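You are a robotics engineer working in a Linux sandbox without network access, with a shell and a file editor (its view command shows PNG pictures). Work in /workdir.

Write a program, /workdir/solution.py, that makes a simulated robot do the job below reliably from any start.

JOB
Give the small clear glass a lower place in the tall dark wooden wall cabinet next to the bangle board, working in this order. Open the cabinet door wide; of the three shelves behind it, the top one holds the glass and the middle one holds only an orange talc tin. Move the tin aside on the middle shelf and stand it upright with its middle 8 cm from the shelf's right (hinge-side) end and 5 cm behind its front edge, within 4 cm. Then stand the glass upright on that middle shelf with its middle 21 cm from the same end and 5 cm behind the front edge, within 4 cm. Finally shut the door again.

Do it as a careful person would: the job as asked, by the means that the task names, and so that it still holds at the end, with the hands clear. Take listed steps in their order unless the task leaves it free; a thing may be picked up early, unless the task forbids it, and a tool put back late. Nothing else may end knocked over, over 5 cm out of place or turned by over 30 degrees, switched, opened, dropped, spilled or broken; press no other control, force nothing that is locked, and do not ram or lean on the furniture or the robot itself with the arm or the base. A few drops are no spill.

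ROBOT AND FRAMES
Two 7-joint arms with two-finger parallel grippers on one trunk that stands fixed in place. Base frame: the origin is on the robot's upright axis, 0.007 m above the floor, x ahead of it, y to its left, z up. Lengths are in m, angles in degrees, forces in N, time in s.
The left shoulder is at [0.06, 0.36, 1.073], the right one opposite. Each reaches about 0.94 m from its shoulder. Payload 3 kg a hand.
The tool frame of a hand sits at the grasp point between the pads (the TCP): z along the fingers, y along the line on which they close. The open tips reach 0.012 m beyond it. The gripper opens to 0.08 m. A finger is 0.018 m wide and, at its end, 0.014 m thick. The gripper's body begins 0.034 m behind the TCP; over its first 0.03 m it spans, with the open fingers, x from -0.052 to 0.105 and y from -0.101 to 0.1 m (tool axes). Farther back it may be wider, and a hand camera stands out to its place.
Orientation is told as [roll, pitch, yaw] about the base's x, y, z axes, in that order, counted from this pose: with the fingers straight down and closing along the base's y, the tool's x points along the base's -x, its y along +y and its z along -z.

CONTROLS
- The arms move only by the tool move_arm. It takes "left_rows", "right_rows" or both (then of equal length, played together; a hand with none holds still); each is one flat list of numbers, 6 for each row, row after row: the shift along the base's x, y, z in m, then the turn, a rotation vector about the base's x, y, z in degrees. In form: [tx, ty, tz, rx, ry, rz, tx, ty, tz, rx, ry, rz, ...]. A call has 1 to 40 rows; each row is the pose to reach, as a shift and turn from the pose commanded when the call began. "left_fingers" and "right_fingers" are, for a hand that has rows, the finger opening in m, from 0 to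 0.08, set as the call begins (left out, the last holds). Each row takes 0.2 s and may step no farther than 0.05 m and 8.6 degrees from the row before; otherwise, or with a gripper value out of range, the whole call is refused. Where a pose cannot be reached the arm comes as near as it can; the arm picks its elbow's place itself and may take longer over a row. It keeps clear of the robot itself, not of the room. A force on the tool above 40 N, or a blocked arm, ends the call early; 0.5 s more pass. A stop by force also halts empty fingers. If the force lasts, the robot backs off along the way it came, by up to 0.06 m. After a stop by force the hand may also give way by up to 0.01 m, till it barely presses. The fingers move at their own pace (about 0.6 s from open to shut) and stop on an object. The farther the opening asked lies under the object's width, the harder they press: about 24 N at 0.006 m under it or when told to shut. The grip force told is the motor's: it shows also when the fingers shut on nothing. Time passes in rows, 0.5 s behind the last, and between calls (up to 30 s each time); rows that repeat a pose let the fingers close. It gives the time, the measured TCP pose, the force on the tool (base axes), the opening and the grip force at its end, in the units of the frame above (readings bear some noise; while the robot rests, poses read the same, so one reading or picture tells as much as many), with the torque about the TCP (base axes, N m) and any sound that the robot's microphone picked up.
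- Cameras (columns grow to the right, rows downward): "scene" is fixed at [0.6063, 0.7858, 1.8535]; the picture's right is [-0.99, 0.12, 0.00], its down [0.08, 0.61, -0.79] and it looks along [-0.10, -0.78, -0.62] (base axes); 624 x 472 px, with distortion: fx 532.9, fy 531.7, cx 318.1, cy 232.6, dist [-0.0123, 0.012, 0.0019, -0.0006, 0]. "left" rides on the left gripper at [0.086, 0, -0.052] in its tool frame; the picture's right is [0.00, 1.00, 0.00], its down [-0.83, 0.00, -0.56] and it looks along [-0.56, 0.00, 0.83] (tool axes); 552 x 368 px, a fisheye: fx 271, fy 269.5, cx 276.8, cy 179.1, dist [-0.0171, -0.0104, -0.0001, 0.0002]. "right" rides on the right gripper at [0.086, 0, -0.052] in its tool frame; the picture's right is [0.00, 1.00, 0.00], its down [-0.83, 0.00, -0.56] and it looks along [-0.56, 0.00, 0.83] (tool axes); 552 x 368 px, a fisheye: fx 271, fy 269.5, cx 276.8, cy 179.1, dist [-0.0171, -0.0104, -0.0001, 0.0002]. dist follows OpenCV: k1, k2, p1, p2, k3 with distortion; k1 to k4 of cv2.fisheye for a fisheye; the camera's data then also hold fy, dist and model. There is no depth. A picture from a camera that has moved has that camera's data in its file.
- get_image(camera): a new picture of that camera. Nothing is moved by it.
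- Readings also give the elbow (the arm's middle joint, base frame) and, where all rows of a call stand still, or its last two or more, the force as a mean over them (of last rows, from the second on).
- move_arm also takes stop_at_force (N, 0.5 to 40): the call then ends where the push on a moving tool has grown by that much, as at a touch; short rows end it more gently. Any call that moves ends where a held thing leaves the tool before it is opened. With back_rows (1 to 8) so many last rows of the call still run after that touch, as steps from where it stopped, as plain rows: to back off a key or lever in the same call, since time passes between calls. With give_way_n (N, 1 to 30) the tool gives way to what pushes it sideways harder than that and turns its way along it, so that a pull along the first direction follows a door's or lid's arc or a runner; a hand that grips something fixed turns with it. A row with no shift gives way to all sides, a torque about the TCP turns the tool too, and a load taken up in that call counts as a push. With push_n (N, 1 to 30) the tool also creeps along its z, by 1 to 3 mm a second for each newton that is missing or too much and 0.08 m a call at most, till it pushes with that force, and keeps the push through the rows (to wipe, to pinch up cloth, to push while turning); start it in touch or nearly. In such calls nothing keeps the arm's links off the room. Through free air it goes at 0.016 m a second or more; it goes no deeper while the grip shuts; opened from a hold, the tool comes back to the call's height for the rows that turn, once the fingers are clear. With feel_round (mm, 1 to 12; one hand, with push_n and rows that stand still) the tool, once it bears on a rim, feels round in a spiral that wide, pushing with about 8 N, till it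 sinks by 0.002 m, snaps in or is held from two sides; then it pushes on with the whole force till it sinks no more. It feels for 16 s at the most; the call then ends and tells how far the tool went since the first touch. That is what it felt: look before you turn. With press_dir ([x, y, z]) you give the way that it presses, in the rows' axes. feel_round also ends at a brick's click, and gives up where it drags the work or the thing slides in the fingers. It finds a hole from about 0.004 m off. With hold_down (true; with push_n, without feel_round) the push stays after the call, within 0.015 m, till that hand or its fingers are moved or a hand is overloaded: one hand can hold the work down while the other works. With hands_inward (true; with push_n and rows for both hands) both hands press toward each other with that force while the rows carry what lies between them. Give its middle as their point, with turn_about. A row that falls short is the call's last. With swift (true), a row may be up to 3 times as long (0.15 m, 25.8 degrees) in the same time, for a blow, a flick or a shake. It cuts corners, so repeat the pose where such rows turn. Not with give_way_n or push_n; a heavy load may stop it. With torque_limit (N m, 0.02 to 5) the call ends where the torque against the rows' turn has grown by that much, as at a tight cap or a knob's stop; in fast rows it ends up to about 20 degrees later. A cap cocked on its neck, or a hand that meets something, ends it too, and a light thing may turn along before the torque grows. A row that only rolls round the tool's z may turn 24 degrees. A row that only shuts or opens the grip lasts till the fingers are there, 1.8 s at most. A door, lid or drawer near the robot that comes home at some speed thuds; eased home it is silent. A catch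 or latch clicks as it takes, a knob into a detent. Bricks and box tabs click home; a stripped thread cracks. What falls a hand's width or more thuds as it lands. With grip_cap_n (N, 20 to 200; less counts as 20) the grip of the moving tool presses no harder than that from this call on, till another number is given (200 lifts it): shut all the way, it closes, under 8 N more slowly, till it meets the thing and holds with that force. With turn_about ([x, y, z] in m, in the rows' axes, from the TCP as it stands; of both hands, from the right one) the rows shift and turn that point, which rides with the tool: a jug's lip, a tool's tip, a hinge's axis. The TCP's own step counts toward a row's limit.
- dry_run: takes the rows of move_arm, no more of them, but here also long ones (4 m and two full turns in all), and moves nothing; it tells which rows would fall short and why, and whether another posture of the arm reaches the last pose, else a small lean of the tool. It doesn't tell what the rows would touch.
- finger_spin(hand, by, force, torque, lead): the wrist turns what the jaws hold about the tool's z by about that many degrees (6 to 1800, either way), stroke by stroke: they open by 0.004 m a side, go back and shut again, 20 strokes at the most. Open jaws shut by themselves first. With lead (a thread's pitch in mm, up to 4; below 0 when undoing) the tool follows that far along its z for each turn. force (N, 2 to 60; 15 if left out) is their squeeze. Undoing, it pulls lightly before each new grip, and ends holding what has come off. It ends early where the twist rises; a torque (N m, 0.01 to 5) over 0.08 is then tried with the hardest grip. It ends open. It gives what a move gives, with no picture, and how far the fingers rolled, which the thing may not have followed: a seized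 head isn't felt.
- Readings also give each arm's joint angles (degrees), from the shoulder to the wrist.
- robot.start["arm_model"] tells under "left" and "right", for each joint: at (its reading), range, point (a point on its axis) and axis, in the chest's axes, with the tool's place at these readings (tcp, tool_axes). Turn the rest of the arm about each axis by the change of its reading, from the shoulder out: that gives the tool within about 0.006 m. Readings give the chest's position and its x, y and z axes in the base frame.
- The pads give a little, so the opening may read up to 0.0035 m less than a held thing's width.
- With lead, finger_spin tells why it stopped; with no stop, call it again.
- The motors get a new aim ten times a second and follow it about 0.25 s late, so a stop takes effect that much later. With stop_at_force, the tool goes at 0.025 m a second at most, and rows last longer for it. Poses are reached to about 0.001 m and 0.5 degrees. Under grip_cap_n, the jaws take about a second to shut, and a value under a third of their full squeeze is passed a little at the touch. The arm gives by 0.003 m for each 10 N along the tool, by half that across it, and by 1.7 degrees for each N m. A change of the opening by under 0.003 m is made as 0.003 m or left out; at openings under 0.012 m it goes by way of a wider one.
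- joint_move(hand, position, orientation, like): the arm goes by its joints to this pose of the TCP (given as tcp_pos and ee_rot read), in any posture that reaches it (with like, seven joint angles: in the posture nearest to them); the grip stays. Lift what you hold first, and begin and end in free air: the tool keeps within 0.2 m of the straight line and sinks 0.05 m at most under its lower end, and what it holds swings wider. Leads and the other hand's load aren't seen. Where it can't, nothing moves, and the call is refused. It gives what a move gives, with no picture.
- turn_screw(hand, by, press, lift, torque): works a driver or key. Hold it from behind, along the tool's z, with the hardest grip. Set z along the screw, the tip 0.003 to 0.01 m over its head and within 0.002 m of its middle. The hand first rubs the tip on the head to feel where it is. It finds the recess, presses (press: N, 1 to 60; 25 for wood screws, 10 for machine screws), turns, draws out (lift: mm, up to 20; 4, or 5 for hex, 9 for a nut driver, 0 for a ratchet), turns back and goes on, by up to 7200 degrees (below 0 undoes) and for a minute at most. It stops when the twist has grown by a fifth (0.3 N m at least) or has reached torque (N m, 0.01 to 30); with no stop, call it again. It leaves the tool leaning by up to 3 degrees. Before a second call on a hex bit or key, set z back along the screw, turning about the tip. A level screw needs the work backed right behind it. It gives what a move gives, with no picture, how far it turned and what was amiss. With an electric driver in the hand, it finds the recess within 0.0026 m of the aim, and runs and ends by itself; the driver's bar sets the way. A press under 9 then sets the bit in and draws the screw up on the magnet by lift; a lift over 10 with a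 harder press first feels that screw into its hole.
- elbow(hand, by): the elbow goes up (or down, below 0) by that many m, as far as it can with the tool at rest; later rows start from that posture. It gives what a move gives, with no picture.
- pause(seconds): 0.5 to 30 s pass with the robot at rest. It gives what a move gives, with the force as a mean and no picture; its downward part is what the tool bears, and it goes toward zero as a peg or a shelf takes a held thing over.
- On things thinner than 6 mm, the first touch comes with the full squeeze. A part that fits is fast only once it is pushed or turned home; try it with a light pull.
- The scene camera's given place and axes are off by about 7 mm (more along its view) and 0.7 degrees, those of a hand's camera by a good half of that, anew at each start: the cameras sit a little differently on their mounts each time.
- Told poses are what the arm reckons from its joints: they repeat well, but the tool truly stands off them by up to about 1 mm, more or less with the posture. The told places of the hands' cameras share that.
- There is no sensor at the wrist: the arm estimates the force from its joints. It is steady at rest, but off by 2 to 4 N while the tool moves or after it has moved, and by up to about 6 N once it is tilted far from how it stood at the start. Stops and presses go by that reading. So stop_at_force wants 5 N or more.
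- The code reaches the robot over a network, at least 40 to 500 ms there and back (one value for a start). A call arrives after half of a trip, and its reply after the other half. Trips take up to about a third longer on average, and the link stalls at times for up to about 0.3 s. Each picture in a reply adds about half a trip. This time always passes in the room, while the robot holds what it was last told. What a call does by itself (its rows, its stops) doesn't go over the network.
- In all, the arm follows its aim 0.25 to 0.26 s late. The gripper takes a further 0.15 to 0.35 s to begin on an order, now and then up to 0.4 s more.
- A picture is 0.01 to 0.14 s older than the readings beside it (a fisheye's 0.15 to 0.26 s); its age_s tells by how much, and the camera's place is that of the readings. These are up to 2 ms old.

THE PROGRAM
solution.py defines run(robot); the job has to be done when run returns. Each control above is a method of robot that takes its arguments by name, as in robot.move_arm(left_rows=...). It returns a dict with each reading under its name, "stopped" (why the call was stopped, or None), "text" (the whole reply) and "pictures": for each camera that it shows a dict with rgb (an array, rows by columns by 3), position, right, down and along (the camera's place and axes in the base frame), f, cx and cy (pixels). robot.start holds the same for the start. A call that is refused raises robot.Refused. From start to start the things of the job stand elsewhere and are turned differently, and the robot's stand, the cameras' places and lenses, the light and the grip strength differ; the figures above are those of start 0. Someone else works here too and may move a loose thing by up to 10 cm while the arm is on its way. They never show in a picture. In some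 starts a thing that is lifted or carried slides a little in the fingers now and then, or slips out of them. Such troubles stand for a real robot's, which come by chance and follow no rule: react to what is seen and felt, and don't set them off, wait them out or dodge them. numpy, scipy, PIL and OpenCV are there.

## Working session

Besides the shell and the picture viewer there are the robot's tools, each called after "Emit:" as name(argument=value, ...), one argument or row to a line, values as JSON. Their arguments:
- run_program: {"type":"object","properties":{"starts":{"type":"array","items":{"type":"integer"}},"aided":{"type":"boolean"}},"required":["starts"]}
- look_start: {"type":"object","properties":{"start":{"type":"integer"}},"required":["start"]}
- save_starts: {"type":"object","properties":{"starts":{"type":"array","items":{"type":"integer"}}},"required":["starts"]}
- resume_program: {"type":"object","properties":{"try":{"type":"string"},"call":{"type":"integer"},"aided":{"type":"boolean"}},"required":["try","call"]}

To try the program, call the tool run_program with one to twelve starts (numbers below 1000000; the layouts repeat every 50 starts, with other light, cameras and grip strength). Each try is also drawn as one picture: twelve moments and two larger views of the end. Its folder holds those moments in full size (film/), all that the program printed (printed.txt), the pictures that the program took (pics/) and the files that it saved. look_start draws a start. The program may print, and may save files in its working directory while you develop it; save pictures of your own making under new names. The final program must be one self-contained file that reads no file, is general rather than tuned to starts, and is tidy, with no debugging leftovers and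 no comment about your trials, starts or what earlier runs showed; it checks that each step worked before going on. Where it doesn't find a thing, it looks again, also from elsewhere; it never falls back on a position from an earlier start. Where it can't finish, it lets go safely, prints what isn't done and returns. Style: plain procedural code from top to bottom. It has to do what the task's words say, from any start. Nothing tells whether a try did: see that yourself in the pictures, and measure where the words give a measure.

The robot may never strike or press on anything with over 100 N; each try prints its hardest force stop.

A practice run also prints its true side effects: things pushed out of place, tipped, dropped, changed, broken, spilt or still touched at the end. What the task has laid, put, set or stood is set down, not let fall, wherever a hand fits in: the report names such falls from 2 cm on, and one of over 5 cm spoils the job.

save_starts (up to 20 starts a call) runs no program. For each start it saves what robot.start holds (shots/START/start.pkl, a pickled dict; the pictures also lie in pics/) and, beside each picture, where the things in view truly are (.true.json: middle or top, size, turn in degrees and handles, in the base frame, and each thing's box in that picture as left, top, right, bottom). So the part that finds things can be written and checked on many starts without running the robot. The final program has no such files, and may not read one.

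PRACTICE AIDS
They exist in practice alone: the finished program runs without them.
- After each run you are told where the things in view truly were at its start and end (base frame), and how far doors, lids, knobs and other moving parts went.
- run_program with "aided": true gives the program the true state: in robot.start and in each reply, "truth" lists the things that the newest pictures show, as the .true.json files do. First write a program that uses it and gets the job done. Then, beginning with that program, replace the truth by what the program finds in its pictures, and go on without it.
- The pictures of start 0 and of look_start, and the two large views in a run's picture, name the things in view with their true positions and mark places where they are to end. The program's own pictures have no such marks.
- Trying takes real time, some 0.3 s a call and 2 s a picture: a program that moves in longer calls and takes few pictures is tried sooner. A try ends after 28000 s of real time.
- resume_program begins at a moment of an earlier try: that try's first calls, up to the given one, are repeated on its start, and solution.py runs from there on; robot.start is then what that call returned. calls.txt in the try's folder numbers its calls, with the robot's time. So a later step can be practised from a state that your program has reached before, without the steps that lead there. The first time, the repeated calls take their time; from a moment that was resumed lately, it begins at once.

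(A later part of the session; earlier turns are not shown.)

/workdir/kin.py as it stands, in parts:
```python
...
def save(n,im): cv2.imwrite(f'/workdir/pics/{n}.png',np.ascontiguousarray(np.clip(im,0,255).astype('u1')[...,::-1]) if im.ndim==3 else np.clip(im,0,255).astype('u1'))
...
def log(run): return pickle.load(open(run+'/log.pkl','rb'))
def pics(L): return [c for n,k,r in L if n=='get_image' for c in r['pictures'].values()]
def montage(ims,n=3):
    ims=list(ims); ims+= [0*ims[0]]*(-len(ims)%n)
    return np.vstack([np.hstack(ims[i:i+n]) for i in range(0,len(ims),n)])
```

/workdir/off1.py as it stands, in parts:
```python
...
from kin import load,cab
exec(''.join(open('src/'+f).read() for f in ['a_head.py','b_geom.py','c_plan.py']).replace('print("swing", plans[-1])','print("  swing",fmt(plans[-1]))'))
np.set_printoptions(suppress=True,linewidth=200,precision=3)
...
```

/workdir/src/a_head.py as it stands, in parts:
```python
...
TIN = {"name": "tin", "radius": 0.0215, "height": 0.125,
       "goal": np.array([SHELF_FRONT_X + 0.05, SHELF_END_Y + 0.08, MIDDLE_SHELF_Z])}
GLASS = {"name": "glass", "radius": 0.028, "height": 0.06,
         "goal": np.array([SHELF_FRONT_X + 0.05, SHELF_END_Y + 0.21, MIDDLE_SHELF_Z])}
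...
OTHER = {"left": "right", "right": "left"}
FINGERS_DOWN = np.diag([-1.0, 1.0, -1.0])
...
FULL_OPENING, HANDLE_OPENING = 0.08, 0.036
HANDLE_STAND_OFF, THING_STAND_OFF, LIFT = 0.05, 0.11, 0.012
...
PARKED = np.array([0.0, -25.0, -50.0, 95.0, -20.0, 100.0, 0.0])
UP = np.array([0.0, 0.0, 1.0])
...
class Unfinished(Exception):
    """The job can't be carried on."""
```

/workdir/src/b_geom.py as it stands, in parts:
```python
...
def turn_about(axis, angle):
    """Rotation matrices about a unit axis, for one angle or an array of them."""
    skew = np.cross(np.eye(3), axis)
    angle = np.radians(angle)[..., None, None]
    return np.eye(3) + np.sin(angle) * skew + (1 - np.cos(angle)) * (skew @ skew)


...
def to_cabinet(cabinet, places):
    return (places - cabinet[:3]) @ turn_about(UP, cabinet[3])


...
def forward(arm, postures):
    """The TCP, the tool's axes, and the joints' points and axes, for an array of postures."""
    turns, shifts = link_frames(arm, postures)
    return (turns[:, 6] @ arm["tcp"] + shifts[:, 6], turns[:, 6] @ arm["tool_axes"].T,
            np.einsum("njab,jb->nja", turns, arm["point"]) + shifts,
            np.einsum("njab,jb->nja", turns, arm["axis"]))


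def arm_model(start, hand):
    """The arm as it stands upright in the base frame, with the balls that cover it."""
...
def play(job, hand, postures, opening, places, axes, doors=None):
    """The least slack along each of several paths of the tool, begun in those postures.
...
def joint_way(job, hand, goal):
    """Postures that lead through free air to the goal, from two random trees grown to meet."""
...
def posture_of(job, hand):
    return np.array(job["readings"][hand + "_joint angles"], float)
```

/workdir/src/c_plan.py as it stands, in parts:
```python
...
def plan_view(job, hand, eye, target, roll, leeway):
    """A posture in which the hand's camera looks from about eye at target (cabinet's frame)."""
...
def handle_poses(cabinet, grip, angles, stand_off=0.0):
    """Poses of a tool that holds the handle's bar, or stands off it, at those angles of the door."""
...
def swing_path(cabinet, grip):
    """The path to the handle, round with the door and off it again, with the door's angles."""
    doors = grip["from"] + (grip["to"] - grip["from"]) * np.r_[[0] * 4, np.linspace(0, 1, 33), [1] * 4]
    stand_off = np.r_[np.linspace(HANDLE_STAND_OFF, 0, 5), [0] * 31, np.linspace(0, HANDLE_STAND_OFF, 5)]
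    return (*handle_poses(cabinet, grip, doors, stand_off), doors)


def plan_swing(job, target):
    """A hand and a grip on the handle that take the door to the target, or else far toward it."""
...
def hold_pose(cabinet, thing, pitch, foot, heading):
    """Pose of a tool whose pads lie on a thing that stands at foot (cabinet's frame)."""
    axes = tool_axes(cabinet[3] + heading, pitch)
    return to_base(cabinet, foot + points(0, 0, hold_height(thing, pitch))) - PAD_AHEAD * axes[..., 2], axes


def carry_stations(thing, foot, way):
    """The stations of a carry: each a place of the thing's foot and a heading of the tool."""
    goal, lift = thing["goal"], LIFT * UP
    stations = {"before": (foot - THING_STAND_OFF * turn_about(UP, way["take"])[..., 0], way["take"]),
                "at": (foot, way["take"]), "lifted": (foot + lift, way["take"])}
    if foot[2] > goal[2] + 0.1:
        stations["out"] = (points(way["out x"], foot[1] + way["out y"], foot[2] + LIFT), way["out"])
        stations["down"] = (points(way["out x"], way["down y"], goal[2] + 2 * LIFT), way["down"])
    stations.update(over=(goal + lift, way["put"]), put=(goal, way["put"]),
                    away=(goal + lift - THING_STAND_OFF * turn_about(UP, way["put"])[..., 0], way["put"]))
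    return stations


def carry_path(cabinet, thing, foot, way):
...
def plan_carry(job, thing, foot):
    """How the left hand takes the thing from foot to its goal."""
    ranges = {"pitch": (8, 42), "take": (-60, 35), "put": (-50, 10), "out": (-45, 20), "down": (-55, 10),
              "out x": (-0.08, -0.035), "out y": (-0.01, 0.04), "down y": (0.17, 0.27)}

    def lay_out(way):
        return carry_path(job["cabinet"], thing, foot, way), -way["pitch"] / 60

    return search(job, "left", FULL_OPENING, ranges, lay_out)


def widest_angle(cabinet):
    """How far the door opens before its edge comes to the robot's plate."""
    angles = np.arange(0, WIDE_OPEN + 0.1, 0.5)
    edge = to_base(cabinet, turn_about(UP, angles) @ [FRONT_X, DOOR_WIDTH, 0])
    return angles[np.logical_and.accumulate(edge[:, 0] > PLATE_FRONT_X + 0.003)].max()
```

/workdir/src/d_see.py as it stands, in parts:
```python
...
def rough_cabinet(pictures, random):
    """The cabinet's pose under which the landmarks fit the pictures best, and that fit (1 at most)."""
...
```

```bash
cd /workdir/src; sed -i '/# cans$/d' b_geom.py; python3 - <<'E'
s=open('c_plan.py').read()
s=s.replace('''foot - THING_STAND_OFF * turn_about(UP, way["take"])[..., 0]''','''foot - THING_STAND_OFF * turn_about(UP, way["take"] + way["slant"])[..., 0]''')
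s=s.replace('''"pitch": (8, 42), "take": (-60, 35),''','''"pitch": (8, 42), "take": (-60, 35), "slant": (-16, 5),''')
s=s.replace('''-way["pitch"] / 60''','''-way["pitch"] / 60 - np.abs(way["slant"]) / 60''')
open('c_plan.py','w').write(s)
E
cat > e_move.py <<'E'
# ---------------------------------------------------------------- moving

def pose_of(job, hand):
    turn = Rotation.from_euler("xyz", job["readings"][hand + "_ee_rot"], degrees=True).as_matrix()
    return np.array(job["readings"][hand + "_tcp_pos"]), turn @ FINGERS_DOWN


def follow(job, hand, places, axes, fingers=None, **options):
    """Leads the tool through the poses; gives why it was stopped, or None."""
    if fingers is not None:
        options[hand + "_fingers"] = fingers
    for first in range(0, len(places), 40):
        part, (place, turn) = slice(first, first + 40), job["aims"][hand]
        rows = np.hstack([places[part] - place, Rotation.from_matrix(axes[part] @ turn.T).as_rotvec(degrees=True)])
        reply = job["robot"].move_arm(**{hand + "_rows": rows.ravel().tolist()}, **options)
        job["readings"].update(reply)
        if reply["stopped"] or "out of reach" in reply["text"]:
            job["aims"][hand] = pose_of(job, hand)
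            return reply["stopped"] or "out of reach"
        job["aims"][hand] = places[part][-1], axes[part][-1]
    return None


def eased(count):
    """Shares of a way for rows that start and end softly; none is longer than 1 / count."""
    return 0.5 - 0.5 * np.cos(np.linspace(0, np.pi, int(count * np.pi / 2) + 2)[1:])


def move_to(job, hand, place, axes, step=0.025, **options):
    """Moves the tool in a straight line; gives why it was stopped, or None."""
    start, turn = job["aims"][hand]
    twist = Rotation.from_matrix(axes @ turn.T).as_rotvec()
    share = eased(max(np.linalg.norm(place - start), 0.25 * np.linalg.norm(twist)) / step)[:, None]
    return follow(job, hand, start + share * (place - start),
                  Rotation.from_rotvec(share * twist).as_matrix() @ turn, **options)


def set_fingers(job, hand, opening, **options):
    """Sets the fingers with the tool at rest; gives the opening that they reach."""
    place, axes = job["aims"][hand]
    follow(job, hand, np.array([place] * 4), np.array([axes] * 4), fingers=opening, **options)
    return job["readings"][hand + "_grip_width"]


def travel(job, hand, goal):
    """Takes the arm through free air to a posture, in hops so short that it keeps to the way found."""
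    hop = 40
    for _ in range(4):
        last, reply = posture_of(job, hand), {"stopped": None}
        if np.abs(goal - last).max() < 0.5:
            return
        hops = []
        for corner in joint_way(job, hand, goal):
            hops += list(np.linspace(last, corner, int(np.abs(corner - last).max() / hop) + 2)[1:])
            last = corner
        try:
            for posture, place, axes in zip(hops, *forward(job["arms"][hand], np.array(hops))[:2]):
                angles = Rotation.from_matrix(axes @ FINGERS_DOWN).as_euler("xyz", degrees=True)
                reply = job["robot"].joint_move(hand=hand, position=place.tolist(),
                                                orientation=angles.tolist(), like=posture.tolist())
                job["readings"].update(reply)
                job["aims"][hand] = pose_of(job, hand) if reply["stopped"] else (place, axes)
                if reply["stopped"]:
                    raise Unfinished(f"the {hand} arm was stopped on its way: {reply['stopped']}")
            return
        except job["robot"].Refused:
            hop /= 2
    raise Unfinished(f"the {hand} arm refuses its way")


def photo(job, hand):
    """A picture from the hand's camera, taken once the arm has come to rest."""
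    job["readings"].update(job["robot"].pause(seconds=0.5))
    picture = job["robot"].get_image(camera=hand)["pictures"][hand]
    return dict(picture, opening=job["readings"][hand + "_grip_width"])


def look(job, eye, target, roll, leeway=0.08):
    """A picture by the left hand from about eye toward target, both in the cabinet's frame."""
    for room in (leeway, 2 * leeway, 3 * leeway):
        plan = plan_view(job, "left", eye, target, roll, room)
        if plan["slack"] > 0.9:
            travel(job, "left", plan["posture"])
            return photo(job, "left")
    raise Unfinished("the left hand finds no place to look from")


E
cat > z_dev.py <<'E'


# DEV wrapper
import pickle, time, traceback
np.set_printoptions(suppress=True, linewidth=200, precision=4, legacy="1.25")
_run, _print, _out = run, print, []
def print(*a):
    _out.append(' '.join(' '.join(f"{k}={v if isinstance(v,str) else np.round(v,3 if np.abs(v).max()<3 else 0)}" for k,v in x.items()) if isinstance(x,dict) else str(x) for x in a))
class Spy:
    def __init__(s, robot):
        s.r = robot; s.start = robot.start; s.Refused = robot.Refused; s.log = [('start', {}, robot.start)]; s.truth = robot.start.get('truth')
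    def __getattr__(s, name):
        def f(**k):
            try: r = getattr(s.r, name)(**k)
            except s.r.Refused as e:
                print('   REFUSED', name, e); raise
            s.log.append((name, k, r)); s.truth = r.get('truth')
            h = k.get('hand') or ('right' if 'right_rows' in k else 'left')
            if name in ('move_arm', 'joint_move'):
                extra = [l for l in r['text'].split('\n') if not l.startswith(('left_', 'right_', 'time', 'chest', 'head', 'left joints', 'right joints'))]
                door = [t['now'] for t in r.get('truth', []) if t['name'] == 'dark cabinet door']
                print('  ', len(s.log) - 1, name[:4], h[0], r['time'], r[h+'_tcp_pos'], np.round(r[h+'_joint angles']).astype(int), 'F', r[h+'_force'], 'w', r[h+'_grip_width'], r[h+'_grip_force'], door, [e[:130] for e in extra] or '')
            if name == 'get_image': print('  ', len(s.log) - 1, 'picture', sum(n == 'get_image' for n, _, _ in s.log) - 1, [(t['name'][-5:], t['centre'], t['tilt']) for t in r.get('truth', []) if t['name'] in ('talc tin', 'blending glass')])
            return r
        return f
def run(robot):
    spy = Spy(robot); t = time.process_time()
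    try: _run(spy)
    except Exception: print('!CRASH', traceback.format_exc())
    pickle.dump(spy.log, open('log.pkl', 'wb')); open('dev.txt', 'w').write('\n'.join(_out) + '\n')
    _print('\n'.join(l for l in _out if l.startswith(('!', 'Not done')))); _print('cpu', round(time.process_time() - t))
E
cat > f_aided.py <<'E'
def true_thing(job, name):
    return [t for t in job["robot"].truth if t["name"] == name]

def true_foot(job, thing):
    t = true_thing(job, {"tin": "talc tin", "glass": "blending glass"}[thing["name"]])[0]
    for k, c in enumerate(true_thing(job, "body spray can")):
        f = to_cabinet(job["cabinet"], np.array(c["centre"])) - 0.085 * UP
        job["standing"]["can%d" % round(f[1] * 10)] = (f, 0.024, 0.17)
    return to_cabinet(job["cabinet"], np.array(t["centre"])) - thing["height"] / 2 * UP

def swing_door(job, target):
    for _ in range(4):
        grip = plan_swing(job, target); hand = grip["hand"]
        if grip["slack"] < 0.3: raise Unfinished("no swing")
        if np.abs(posture_of(job, OTHER[hand]) - PARKED).max() > 8: travel(job, OTHER[hand], PARKED)
        set_fingers(job, hand, HANDLE_OPENING)
        travel(job, hand, grip["posture"])
        print("replay", play(job, hand, posture_of(job, hand)[None], HANDLE_OPENING, *(p[None] for p in swing_path(job["cabinet"], grip))))
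        photo(job, hand)
        places, axes = handle_poses(job["cabinet"], grip, np.array([job["door"]]))
        move_to(job, hand, places[0], axes[0], stop_at_force=8)
        set_fingers(job, hand, 0.0)
        end = max(grip["to"], 2)
        while abs(job["door"] - end) > 0.01:
            nxt = job["door"] + np.clip(end - job["door"], -20, 20)
            stop = follow(job, hand, *handle_poses(job["cabinet"], grip, job["door"] + (nxt - job["door"]) * eased(abs(nxt - job["door"]) / 2.5)))
            job["door"] = nxt
            if stop: raise Unfinished(stop)
        if grip["to"] < 2:
            follow(job, hand, *handle_poses(job["cabinet"], grip, np.arange(1.8, -1.2, -0.2)), stop_at_force=12)
            job["door"] = 0
        set_fingers(job, hand, HANDLE_OPENING)
        place, axes = job["aims"][hand]
        move_to(job, hand, place - HANDLE_STAND_OFF * axes[:, 2], axes)
        photo(job, hand)
        if hand == "right": travel(job, hand, PARKED)
        if abs(job["door"] - target) < 2: return

def move_thing(job, thing):
    cabinet = job["cabinet"]
    for _ in range(3):
        foot = true_foot(job, thing)
        job["standing"].pop(thing["name"], None)
        way = plan_carry(job, thing, foot); print("!carry", foot, way, job["standing"].items())
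        job["standing"][thing["name"]] = (foot, thing["radius"], thing["height"])
        if way["slack"] <= 0: raise Unfinished("no carry")
        travel(job, "left", way["posture"])
        photo(job, "left")
        if np.linalg.norm(true_foot(job, thing) - foot) < 0.004: break
        print("!moved", true_foot(job, thing) - foot)
    job["standing"].pop(thing["name"], None)
    print("replay", play(job, "left", posture_of(job, "left")[None], FULL_OPENING, *(p[None] for p in carry_path(cabinet, thing, foot, way))))
    P = {k: hold_pose(cabinet, thing, way["pitch"], *v) for k, v in carry_stations(thing, foot, way).items()}
    move_to(job, "left", (P["before"][0] + P["at"][0]) / 2, P["at"][1]); photo(job, "left")
    move_to(job, "left", *P["at"], stop_at_force=8); photo(job, "left")
    set_fingers(job, "left", 0.0, grip_cap_n=30)
    move_to(job, "left", *P["lifted"], step=0.006); photo(job, "left")
    for k in ("out", "down", "over"):
        if k in P: move_to(job, "left", *P[k])
    photo(job, "left")
    move_to(job, "left", P["put"][0] - 0.005 * UP, P["put"][1], step=0.002, stop_at_force=5)
    set_fingers(job, "left", FULL_OPENING)
    move_to(job, "left", *P["away"]); photo(job, "left")
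    job["standing"][thing["name"]] = (thing["goal"], thing["radius"], thing["height"])
    print("!placed", true_foot(job, thing) - thing["goal"])

def run(robot):
    job = {"robot": robot, "readings": dict(robot.start), "cabinet": None, "door": 30.0, "standing": {},
           "arms": {hand: arm_model(robot.start, hand) for hand in OTHER}, "random": np.random.default_rng(0)}
    job["aims"] = {hand: pose_of(job, hand) for hand in OTHER}
    D = true_thing(job, "dark cabinet door")[0]
    p = np.array(D['pivot']); h = np.array(D['handles'][0])
    true = np.r_[p, np.degrees(np.arctan2(-(h-p)[0], (h-p)[1])) - D['now'] - 4.6]
    for hand, side in (("left", 1), ("right", -1)):
        place, axes = job["aims"][hand]
        if place[0] > 0.35:
            move_to(job, hand, place + [-0.02, 0.03 * side, 0], axes)
            move_to(job, hand, np.array([0.3, place[1] + 0.03 * side, 1.42]), axes, step=0.04)
    job["cabinet"], fit = rough_cabinet([photo(job, hand) for hand in OTHER], job["random"])
    print("!rough", job["cabinet"] - true, fit)
    job["cabinet"] = true
    travel(job, "right", PARKED)
    look(job, [-0.5, 0.1, 1.42], [0, 0.25, 1.25], 180)
    look(job, [-0.5, 0.42, 1.45], [0, 0.4, 1.3], 240)
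    look(job, [-0.42, 0.72, 1.45], [0, 0.4, 1.35], 110)
    look(job, [-0.45, 0.3, 1.25], [-0.05, 0.35, 1.1], 180)
    job["door"] = D["now"]
    swing_door(job, widest_angle(true))
    look(job, [-0.35, 0.18, 1.5], [0.08, 0.22, 1.2], 60)
    set_fingers(job, "left", FULL_OPENING)
    look(job, [-0.16, 0.15, 1.53], [0.08, 0.2, 1.37], 0, 0.04)
    true_foot(job, GLASS)
    look(job, [-0.16, 0.33, 1.53], [0.08, 0.2, 1.37], 0, 0.04)
    job["standing"]["glass"] = (true_foot(job, GLASS), 0.028, 0.06)
    look(job, [-0.16, 0.17, 1.25], [0.08, 0.22, 0.98], 0, 0.04)
    look(job, [-0.14, 0.33, 1.22], [0.08, 0.22, 0.98], 0, 0.04)
    move_thing(job, TIN)
    look(job, [-0.16, 0.2, 1.53], [0.08, 0.18, 1.35], 0, 0.04)
    try: move_thing(job, GLASS)
    except Unfinished as e: print("!", e)
    swing_door(job, 0.0)
    set_fingers(job, "left", FULL_OPENING)
    look(job, [-0.4, 0.55, 1.35], [0, 0.4, 1.15], 180)
E
cd ..; cat src/a_head.py src/b_geom.py src/c_plan.py src/d_see.py src/e_move.py src/f_aided.py src/z_dev.py > solution.py; python3 -c "import solution"
```

```text
(no output)
```

Emit:
run_program(
  starts=[0],
  aided=true,
)

```text
start 0: the program ran to its end; ended at 211 s after 131 calls; force stops 0; side effects: none; picture: runs/009_start0/film.png
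truly, at the start (base frame, m): dark cabinet door middle [0.728, 0.096, 1.106], turned to 9.4 degrees (shut 0.0, open 110.0); talc tin middle [0.833, 0.091, 1.006], turned -93.0 degrees; blending glass middle [0.8, 0.014, 1.343], turned 165.0 degrees
truly, at the end (base frame, m): dark cabinet door middle [0.519, -0.118, 1.106], turned to 95.0 degrees (shut 0.0, open 110.0); talc tin middle [0.825, -0.038, 1.006], turned -118.0 degrees; dark cabinet middle shelf top [0.878, 0.089, 0.943], turned -93.0 degrees; blending glass middle [0.832, 0.092, 0.973], turned 170.0 degrees; turntable switch middle [0.623, -0.339, 0.869], slid to -0.0 (shut 0.0, open 0.002)
truly, parts that move: dark cabinet door turns from 0 (shut) to 110 (open) degrees: 9.4 at the start, 9.4 to 95 on the way, 95 at the end; turntable switch slides from 0 (shut) to 2 (open) mm: -0 at the start, -0 to -0 on the way, -0 at the end; turntable plate turns from 0 (shut) to 360 (open) degrees: -0 at the start, -0 to -0 on the way, -0 at the end
!rough [-0.0079 -0.0112  0.007  -0.7853] 0.8159341887011635
!carry [0.0824 0.2187 0.9505] pitch=20.0 take=-16.0 slant=-1.475 put=-41.0 out=-44.0 down=-21.0 out x=-0.037 out y=-0.008 down y=0.17 hand=left posture=[ -52.   61.   80.  114. -150.   33.  -84.] slack=1.84 merit=12.0 dict_items([('can2', (array([0.0729, 0.2463, 1.32  ]), 0.024, 0.17)), ('can3', (array([0.071 , 0.3193, 1.32  ]), 0.024, 0.17)), ('glass', (array([0.0536, 0.1401, 1.32  ]), 0.028, 0.06))])
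!placed [-0.0007 -0.0005  0.0005]
!carry [0.0536 0.1401 1.32  ] pitch=19.0 take=-3.0 slant=-0.052 put=1.19 out=-30.0 down=-2.347 out x=-0.051 out y=0.014 down y=0.216 hand=left posture=[ -47.   24.   92.   96.  -91.   42. -105.] slack=1.998 merit=12.0 dict_items([('can2', (array([0.0729, 0.2463, 1.32  ]), 0.024, 0.17)), ('can3', (array([0.071 , 0.3193, 1.32  ]), 0.024, 0.17)), ('tin', (array([0.082, 0.09 , 0.95 ]), 0.0215, 0.125))])
!placed [-0.0006 -0.0003  0.    ]
!CRASH Traceback (most recent call last):
  File "solution.py", line 704, in run
    try: _run(spy)
         ~~~~^^^^^
  File "solution.py", line 674, in run
    swing_door(job, 0.0)
    ~~~~~~~~~~^^^^^^^^^^
  File "solution.py", line 590, in swing_door
    travel(job, hand, grip["posture"])
    ~~~~~~^^^^^^^^^^^^^^^^^^^^^^^^^^^^
  File "solution.py", line 554, in travel
    raise Unfinished(f"the {hand} arm refuses its way")
<run_path>.Unfinished: the left arm refuses its way

cpu 39
```

```bash
cd /workdir; cut -c1-215 runs/009_start0/dev.txt | grep -v '^!' | head -135; python3 -c "
from kin import *
save('m',montage([c['rgb'] for c in pics(log('runs/009_start0'))][2:],4))"
```

```text
   2 picture 0 [('c tin', [0.833, 0.091, 1.006], 0), ('glass', [0.8, 0.014, 1.343], 0)]
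   4 picture 1 [('c tin', [0.833, 0.091, 1.006], 0), ('glass', [0.8, 0.014, 1.343], 0)]
   5 join r 6.3 [0.4402, -0.4581, 1.4755] [ 16 -14 -21  70  -9 119  21] F [0.6, 1.2, 0.2] w 0.0799 0.1 [9.4] 
   6 join r 7.9 [0.2364, -0.7947, 1.326] [ -3 -24 -49  95 -19 100  -1] F [0.4, 1.9, 0.5] w 0.0799 0.1 [9.4] 
   7 join l 9.4 [0.3342, 0.1083, 1.4772] [ 42 -18   8  77 -16 116  55] F [0.1, -1.6, 0.7] w 0.0799 0.0 [9.4] 
   8 join l 10.7 [0.3353, 0.0228, 1.4265] [ 59 -22   7  97 -35  96  73] F [-0.8, -1.3, 0.4] w 0.0799 0.0 [9.4] 
   10 picture 2 [('c tin', [0.833, 0.091, 1.006], 0), ('glass', [0.8, 0.014, 1.343], 0)]
   11 join l 13.6 [0.2949, 0.1834, 1.4683] [ 84 -43  -3 111 -60 115  40] F [-0.3, -1.4, -0.5] w 0.0799 0.1 [9.4] 
   12 join l 15.2 [0.3535, 0.2749, 1.4346] [114 -62 -16 124 -87 134  10] F [-0.7, -3.1, -0.1] w 0.0799 0.0 [9.4] 
   14 picture 3 [('c tin', [0.833, 0.091, 1.006], 0), ('glass', [0.8, 0.014, 1.343], 0)]
   15 join l 18.8 [0.434, 0.3703, 1.3801] [ 65 -52 -34 108 -27  98   2] F [-0.5, -1.4, -1.8] w 0.0799 0.0 [9.4] 
   16 join l 21.3 [0.4558, 0.5856, 1.4405] [ 52 -28 -81  82  45 111  -6] F [-0.1, -2.3, -0.9] w 0.0799 0.1 [9.4] 
   18 picture 4 [('c tin', [0.833, 0.091, 1.006], 0), ('glass', [0.8, 0.014, 1.343], 0)]
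   19 join l 24.5 [0.4713, 0.3817, 1.316] [ 44 -40 -42 115   9  85  20] F [-0.4, -0.5, -0.3] w 0.0799 0.1 [9.4] 
   20 join l 26.4 [0.3954, 0.2147, 1.2504] [ 38 -54  -5 148 -29  58  47] F [-1.1, -0.7, -0.9] w 0.0799 0.1 [9.4] 
   22 picture 5 [('c tin', [0.833, 0.091, 1.006], 0), ('glass', [0.8, 0.014, 1.343], 0)]
swing from=9.0 to=95.0 flip=0.214 pitch=26.0 skew0=1.483 skew1=25.0 skew2=-28.0 hand=left posture=[ -45.  -16.   50.  131. -119.    5.  -45.] slack=2.035 merit=20.0
   23 move l 37.8 [0.3955, 0.215, 1.2506] [ 38 -54  -5 148 -29  58  47] F [-0.8, -0.9, -0.9] w 0.0367 0.0 [9.4] 
   24 join l 39.4 [0.4934, 0.2249, 1.297] [ 10 -41  14 142 -58  40  15] F [-0.4, -3.3, 0.5] w 0.0367 0.0 [9.4] 
   25 join l 40.9 [0.5796, 0.2153, 1.2399] [-16 -28  31 137 -89  24 -15] F [-1.2, -2.6, 0.2] w 0.0367 0.1 [9.4] 
   26 join l 42.4 [0.6187, 0.254, 1.1221] [ -42  -15   47  131 -118    6  -47] F [-2.9, -4.0, -0.3] w 0.0367 0.0 [9.4] 
replay [1.9194]
   28 picture 6 [('c tin', [0.833, 0.091, 1.006], 0), ('glass', [0.8, 0.014, 1.343], 0)]
   29 move l 46.3 [0.6621, 0.2599, 1.1005] [ -43   -2   49  126 -120   14  -51] F [0.1, -4.8, 0.0] w 0.0367 0.0 [9.4] 
   30 move l 48.1 [0.6628, 0.2593, 1.1006] [ -43   -2   49  126 -120   14  -51] F [1.1, -7.0, 0.2] w 0.0119 24.4 [9.4] 
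   31 move l 51.3 [0.5364, 0.2096, 1.1001] [-27 -28  52 145 -64  36 -68] F [3.4, -7.5, 0.7] w 0.0119 24.4 [29.5] 
   32 move l 54.5 [0.4353, 0.1209, 1.0997] [-21 -29  69 136 -39  70 -64] F [6.4, -7.8, 3.0] w 0.0119 24.2 [49.3] 
   33 move l 57.7 [0.3698, 0.0032, 1.0992] [-43 -33 100 114 -24  92 -61] F [5.8, -4.5, 1.8] w 0.0119 24.1 [69.3] 
   34 move l 60.9 [0.3486, -0.1311, 1.0988] [-64 -50 117  79 -13 108 -66] F [3.6, -1.5, 1.4] w 0.0119 23.9 [89.5] 
   35 move l 62.3 [0.3506, -0.1686, 1.0989] [-75 -52 128  64 -16 115 -64] F [3.5, -1.2, -0.5] w 0.0119 23.8 [95.0] 
   36 move l 64.5 [0.3506, -0.1686, 1.0989] [-75 -52 128  64 -16 115 -64] F [-0.7, -2.0, 1.4] w 0.036 0.1 [95.0] 
   37 move l 65.7 [0.3362, -0.1991, 1.1159] [-82 -57 135  47 -19 124 -66] F [-0.1, -2.0, 1.9] w 0.036 0.1 [95.0] ['left hand out of reach, approached as far as the arm can: row 3 (row 3: the arm would meet the other
   39 picture 7 [('c tin', [0.833, 0.091, 1.006], 0), ('glass', [0.8, 0.014, 1.343], 0)]
   40 join l 70.4 [0.3989, -0.2475, 1.2057] [-78 -47 132  57 -31  96 -88] F [-1.2, -3.0, -0.2] w 0.036 0.0 [95.0] 
   41 join l 71.8 [0.4232, -0.2949, 1.2972] [ -76  -36  133   65  -45   71 -111] F [-1.6, -3.3, -0.8] w 0.036 0.1 [95.0] 
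   42 join l 73.2 [0.2598, -0.2605, 1.3571] [ -61  -12  137   75  -28   78 -122] F [-1.2, -2.6, -1.2] w 0.036 0.0 [95.0] 
   43 join l 74.9 [0.0879, -0.1667, 1.4248] [ -45   14  143   84  -17   86 -131] F [0.7, -0.6, -0.2] w 0.036 0.2 [95.0] 
   44 join l 76.3 [0.1941, -0.0578, 1.5983] [ -46   18  147   62  -36  100 -129] F [0.1, -0.4, -3.5] w 0.036 0.0 [95.0] 
   45 join l 77.7 [0.3164, 0.1296, 1.6922] [ -47   21  149   40  -54  113 -127] F [-0.3, -1.5, -0.7] w 0.036 0.0 [95.0] 
   46 join l 79.4 [0.4235, 0.1055, 1.6713] [ -65   30  148   70  -65   86 -138] F [-0.3, -3.0, -1.9] w 0.036 0.1 [95.0] 
   47 join l 81.0 [0.4869, 0.0981, 1.5777] [ -83   39  148  100  -75   59 -150] F [-1.2, -1.7, -0.2] w 0.036 0.1 [95.0] 
   48 join l 82.7 [0.4775, 0.1043, 1.4145] [-101   48  146  130  -85   32 -161] F [-1.0, -2.4, -0.3] w 0.036 0.0 [95.0] 
   50 picture 8 [('c tin', [0.833, 0.091, 1.006], 0), ('glass', [0.8, 0.014, 1.343], 0)]
   51 move l 86.1 [0.4776, 0.1044, 1.4146] [-101   48  146  130  -85   32 -162] F [-1.4, -2.3, -0.4] w 0.0799 0.1 [95.0] 
   52 join l 88.1 [0.6478, 0.0614, 1.2404] [ -74   13  107  115  -79   30 -124] F [-2.1, -2.3, 0.0] w 0.0799 0.0 [95.0] 
   53 join l 90.1 [0.6403, 0.0398, 1.4397] [-54 -24  71  99 -70  25 -86] F [-1.5, -2.2, 0.2] w 0.0799 0.1 [95.0] 
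   55 picture 9 [('c tin', [0.833, 0.091, 1.006], 0), ('glass', [0.8, 0.014, 1.343], 0), ('c tin', [0.826, 0.073, 1.768], 0)]
   56 join l 93.0 [0.6941, 0.085, 1.385] [-64   1  83  98 -94   8 -86] F [-0.7, -4.1, 0.1] w 0.0799 0.0 [95.0] 
   57 join l 94.5 [0.6469, 0.1842, 1.4508] [ -87   26  107   96 -117  -10  -87] F [-0.4, -2.9, -1.5] w 0.0799 0.1 [95.0] 
   59 picture 10 [('c tin', [0.833, 0.091, 1.006], 0), ('glass', [0.8, 0.014, 1.343], 0), ('c tin', [0.826, 0.073, 1.768], 0), ('c tin', [0.815, -0.055, 1.768], 0)]
   60 join l 97.3 [0.6588, 0.0559, 1.2441] [ -64    5   88  110 -109    9  -70] F [-0.8, -4.1, 0.0] w 0.0799 0.0 [95.0] 
   61 join l 98.7 [0.6137, 0.0639, 1.1579] [ -43  -11   73  125 -101   32  -56] F [-0.9, -4.0, -0.7] w 0.0799 0.0 [95.0] 
   63 picture 11 [('c tin', [0.833, 0.091, 1.006], 0), ('glass', [0.8, 0.014, 1.343], 0)]
   64 join l 101.6 [0.634, 0.0983, 1.0714] [ -52   14   78  126 -117   27  -70] F [-2.8, -2.8, -2.3] w 0.0799 0.0 [95.0] 
   65 join l 103.2 [0.6381, 0.1274, 1.0681] [ -64   42   87  126 -133   24  -85] F [-0.8, -2.9, -2.1] w 0.0799 0.0 [95.0] 
   66 join l 104.8 [0.6464, 0.1945, 1.1298] [ -76   70   95  128 -149   21 -100] F [-0.8, -3.0, -1.4] w 0.0799 0.0 [95.0] 
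   68 picture 12 [('c tin', [0.833, 0.091, 1.006], 0), ('glass', [0.8, 0.014, 1.343], 0)]
   69 join l 112.2 [0.7273, 0.1307, 1.0349] [ -52   58   78  113 -150   32  -81] F [-2.0, -1.6, -1.8] w 0.0799 0.2 [95.0] 
   71 picture 13 [('c tin', [0.833, 0.091, 1.006], 0), ('glass', [0.8, 0.014, 1.343], 0)]
replay [-0.35]
   72 move l 114.8 [0.7788, 0.1113, 1.0346] [ -42   60   73  100 -147   28  -85] F [-0.8, -3.5, -1.2] w 0.0799 0.1 [95.0] 
   74 picture 14 [('c tin', [0.833, 0.091, 1.006], 0), ('glass', [0.8, 0.014, 1.343], 0)]
   75 move l 118.8 [0.8302, 0.0921, 1.035] [ -32   65   69   86 -142   24  -92] F [-1.5, -2.3, -0.3] w 0.0799 0.0 [95.0] 
   77 picture 15 [('c tin', [0.833, 0.091, 1.006], 0), ('glass', [0.8, 0.014, 1.343], 0)]
   78 move l 122.0 [0.8301, 0.0919, 1.035] [ -32   65   69   86 -142   24  -92] F [-1.4, -2.4, -0.1] w 0.041 23.9 [95.0] 
   79 move l 123.4 [0.8304, 0.092, 1.0468] [ -32   64   69   86 -140   24  -93] F [-1.8, -2.1, -1.8] w 0.041 24.0 [95.0] 
   81 picture 16 [('c tin', [0.833, 0.091, 1.018], 0), ('glass', [0.8, 0.014, 1.343], 0)]
   82 move l 127.0 [0.8239, -0.0354, 1.0467] [ -13   71   59   68  -92    1 -147] F [-1.4, -1.6, -2.9] w 0.041 24.4 [95.0] 
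   84 picture 17 [('c tin', [0.825, -0.038, 1.017], 0), ('glass', [0.8, 0.014, 1.343], 0)]
   85 move l 131.3 [0.8238, -0.0354, 1.0354] [ -13   71   57   68  -93   -1 -145] F [-0.8, -1.9, -2.5] w 0.041 23.4 [95.0] ["stopped in row 12 (left hand): the force on the tool changed by as much as was asked; the 
   86 move l 133.3 [0.8238, -0.0354, 1.0355] [ -13   71   57   68  -93   -1 -145] F [-0.9, -1.9, -2.6] w 0.0799 0.0 [95.0] 
   87 move l 135.3 [0.7449, 0.0409, 1.0461] [ -36   65   70   92 -134    4 -109] F [-2.2, -2.3, -1.2] w 0.0799 0.0 [95.0] 
   89 picture 18 [('c tin', [0.825, -0.038, 1.006], 0), ('glass', [0.8, 0.014, 1.343], 0)]
   90 join l 138.2 [0.7381, 0.0884, 1.2962] [ -51   47   91   98 -124   23 -100] F [-2.2, -3.6, -2.5] w 0.0799 0.1 [95.0] 
   91 join l 139.7 [0.6399, 0.0765, 1.4341] [ -72   30  118  105 -112   43  -94] F [-1.1, -4.0, -0.2] w 0.0799 0.0 [95.0] 
   93 picture 19 [('c tin', [0.825, -0.038, 1.006], 0), ('glass', [0.8, 0.014, 1.343], 0), ('c tin', [0.826, 0.073, 1.768], 0)]
   94 join l 149.7 [0.6877, 0.0267, 1.3571] [ -47   22   90   96  -88   40 -105] F [-0.8, -2.6, -0.9] w 0.0799 0.0 [95.0] 
   96 picture 20 [('c tin', [0.825, -0.038, 1.006], 0), ('glass', [0.8, 0.014, 1.343], 0), ('c tin', [0.826, 0.073, 1.768], 0)]
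replay [1.9977]
   97 move l 152.4 [0.7432, 0.0205, 1.3565] [ -30   30   77   84  -92   43 -110] F [-1.5, -3.5, -0.5] w 0.0799 0.0 [95.0] 
   99 picture 21 [('c tin', [0.825, -0.038, 1.006], 0), ('glass', [0.8, 0.014, 1.343], 0), ('c tin', [0.826, 0.073, 1.768], 0)]
   100 move l 156.5 [0.797, 0.0143, 1.3573] [ -17   40   70   69  -94   44 -117] F [-1.2, -3.9, -0.6] w 0.0799 0.2 [95.0] 
   102 picture 22 [('c tin', [0.825, -0.038, 1.006], 0), ('glass', [0.8, 0.014, 1.343], 0), ('c tin', [0.826, 0.073, 1.768], 0)]
   103 move l 159.5 [0.7971, 0.0143, 1.3574] [ -17   40   70   70  -94   44 -117] F [-1.0, -3.8, -0.7] w 0.054 23.7 [95.0] 
   104 move l 160.8 [0.7971, 0.0141, 1.369] [ -16   40   70   68  -93   45 -119] F [-1.5, -4.1, -2.5] w 0.054 24.0 [95.0] 
   106 picture 23 [('c tin', [0.825, -0.038, 1.006], 0), ('glass', [0.8, 0.014, 1.355], 0), ('c tin', [0.826, 0.073, 1.768], 0)]
   107 move l 164.3 [0.6936, 0.0354, 1.3698] [ -50   41   96   96  -80   25 -137] F [-1.9, -3.2, -1.7] w 0.054 24.4 [95.0] 
   108 move l 169.5 [0.6963, 0.0957, 1.0117] [ -42   43   72  120 -144   49  -62] F [-1.2, -4.4, -1.3] w 0.054 23.8 [95.0] 
   109 move l 171.8 [0.8298, 0.0926, 0.9984] [ -26   59   62   91 -143   44  -75] F [-2.1, -3.4, -1.3] w 0.054 24.4 [95.0] 
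   111 picture 24 [('c tin', [0.825, -0.038, 1.006], 0), ('glass', [0.832, 0.092, 0.985], 0)]
   112 move l 176.0 [0.83, 0.0924, 0.9873] [ -25   60   61   90 -144   44  -74] F [-1.7, -3.2, 0.0] w 0.054 24.6 [95.0] ["stopped in row 12 (left hand): the force on the tool changed by as much as was asked; the com
   113 move l 177.8 [0.83, 0.0924, 0.9874] [ -25   60   61   90 -144   44  -74] F [-2.0, -3.2, -0.3] w 0.0799 0.0 [95.0] 
   114 move l 179.8 [0.7198, 0.0961, 0.9993] [ -37   46   68  116 -143   52  -63] F [-0.7, -3.2, -1.0] w 0.0799 0.1 [95.0] 
   116 picture 25 [('c tin', [0.825, -0.038, 1.006], 0), ('glass', [0.832, 0.092, 0.973], 0)]
swing from=95.0 to=0.0 flip=0.182 pitch=30.0 skew0=-36.0 skew1=-31.0 skew2=20.0 hand=left posture=[-82. -45. 148.  60. -29. 115. -62.] slack=2.061 merit=20.0
   117 move l 189.7 [0.7198, 0.0957, 0.9992] [ -37   46   68  116 -142   52  -63] F [-0.8, -3.4, -0.8] w 0.0364 0.0 [95.0] 
   118 join l 196.4 [0.698, 0.0102, 1.2117] [ -41   44   90  104 -109   47  -51] F [-1.4, -3.1, -1.1] w 0.0364 0.2 [95.0] 
   119 join l 198.2 [0.6005, -0.0221, 1.4543] [-48  42 112  94 -74  42 -41] F [-1.3, -1.7, -2.8] w 0.0364 0.0 [95.0] 
   120 join l 200.5 [0.4388, 0.04, 1.6919] [-49  48 137  82 -48  44 -29] F [-1.1, -2.5, -2.1] w 0.0364 0.0 [95.0] 
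   121 join l 202.6 [0.1554, -0.1513, 1.6919] [-34  30 139  86 -72  32 -50] F [-2.6, -1.2, -1.5] w 0.0364 0.1 [95.0] 
   122 join l 204.9 [0.2427, -0.2443, 1.5726] [-46   2 130  76 -63  55 -56] F [-1.4, -2.2, -1.3] w 0.0364 0.0 [95.0] 
   123 join l 206.5 [0.3752, -0.2547, 1.4165] [-64 -27 125  67 -51  75 -61] F [-0.4, -4.1, 0.8] w 0.0364 0.0 [95.0] 
   124 join l 208.1 [0.4963, -0.1837, 1.2364] [-85 -53 128  56 -46  99 -66] F [1.2, -4.1, 1.5] w 0.0364 0.1 [95.0] 
   125 join l 209.2 [0.4399, -0.2571, 1.148] [-88 -60 139  45 -42 102 -70] F [0.4, -3.5, 1.5] w 0.0364 0.1 [95.0] 
   REFUSED joint_move it found no way there; nothing moved
   REFUSED joint_move it found no way there; nothing moved
   126 join l 210.4 [0.3904, -0.2306, 1.1354] [-83 -54 138  53 -31 107 -67] F [0.1, -3.1, 2.0] w 0.0364 0.1 [95.0] 
   REFUSED joint_move it found no way there; nothing moved
   127 join l 211.3 [0.3609, -0.2178, 1.1282] [-80 -50 139  57 -27 110 -66] F [0.0, -3.4, 0.7] w 0.0364 0.1 [95.0] 
   REFUSED joint_move it found no way there; nothing moved
  File "solution.py", line 704, in run
    try: _run(spy)
         ~~~~^^^^^
  File "solution.py", line 674, in run
    swing_door(job, 0.0)
    ~~~~~~~~~~^^^^^^^^^^
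  File "solution.py", line 590, in swing_door
    travel(job, hand, grip["posture"])
    ~~~~~~^^^^^^^^^^^^^^^^^^^^^^^^^^^^
  File "solution.py", line 554, in travel
    raise Unfinished(f"the {hand} arm refuses its way")
<run_path>.Unfinished: the left arm refuses its way
```

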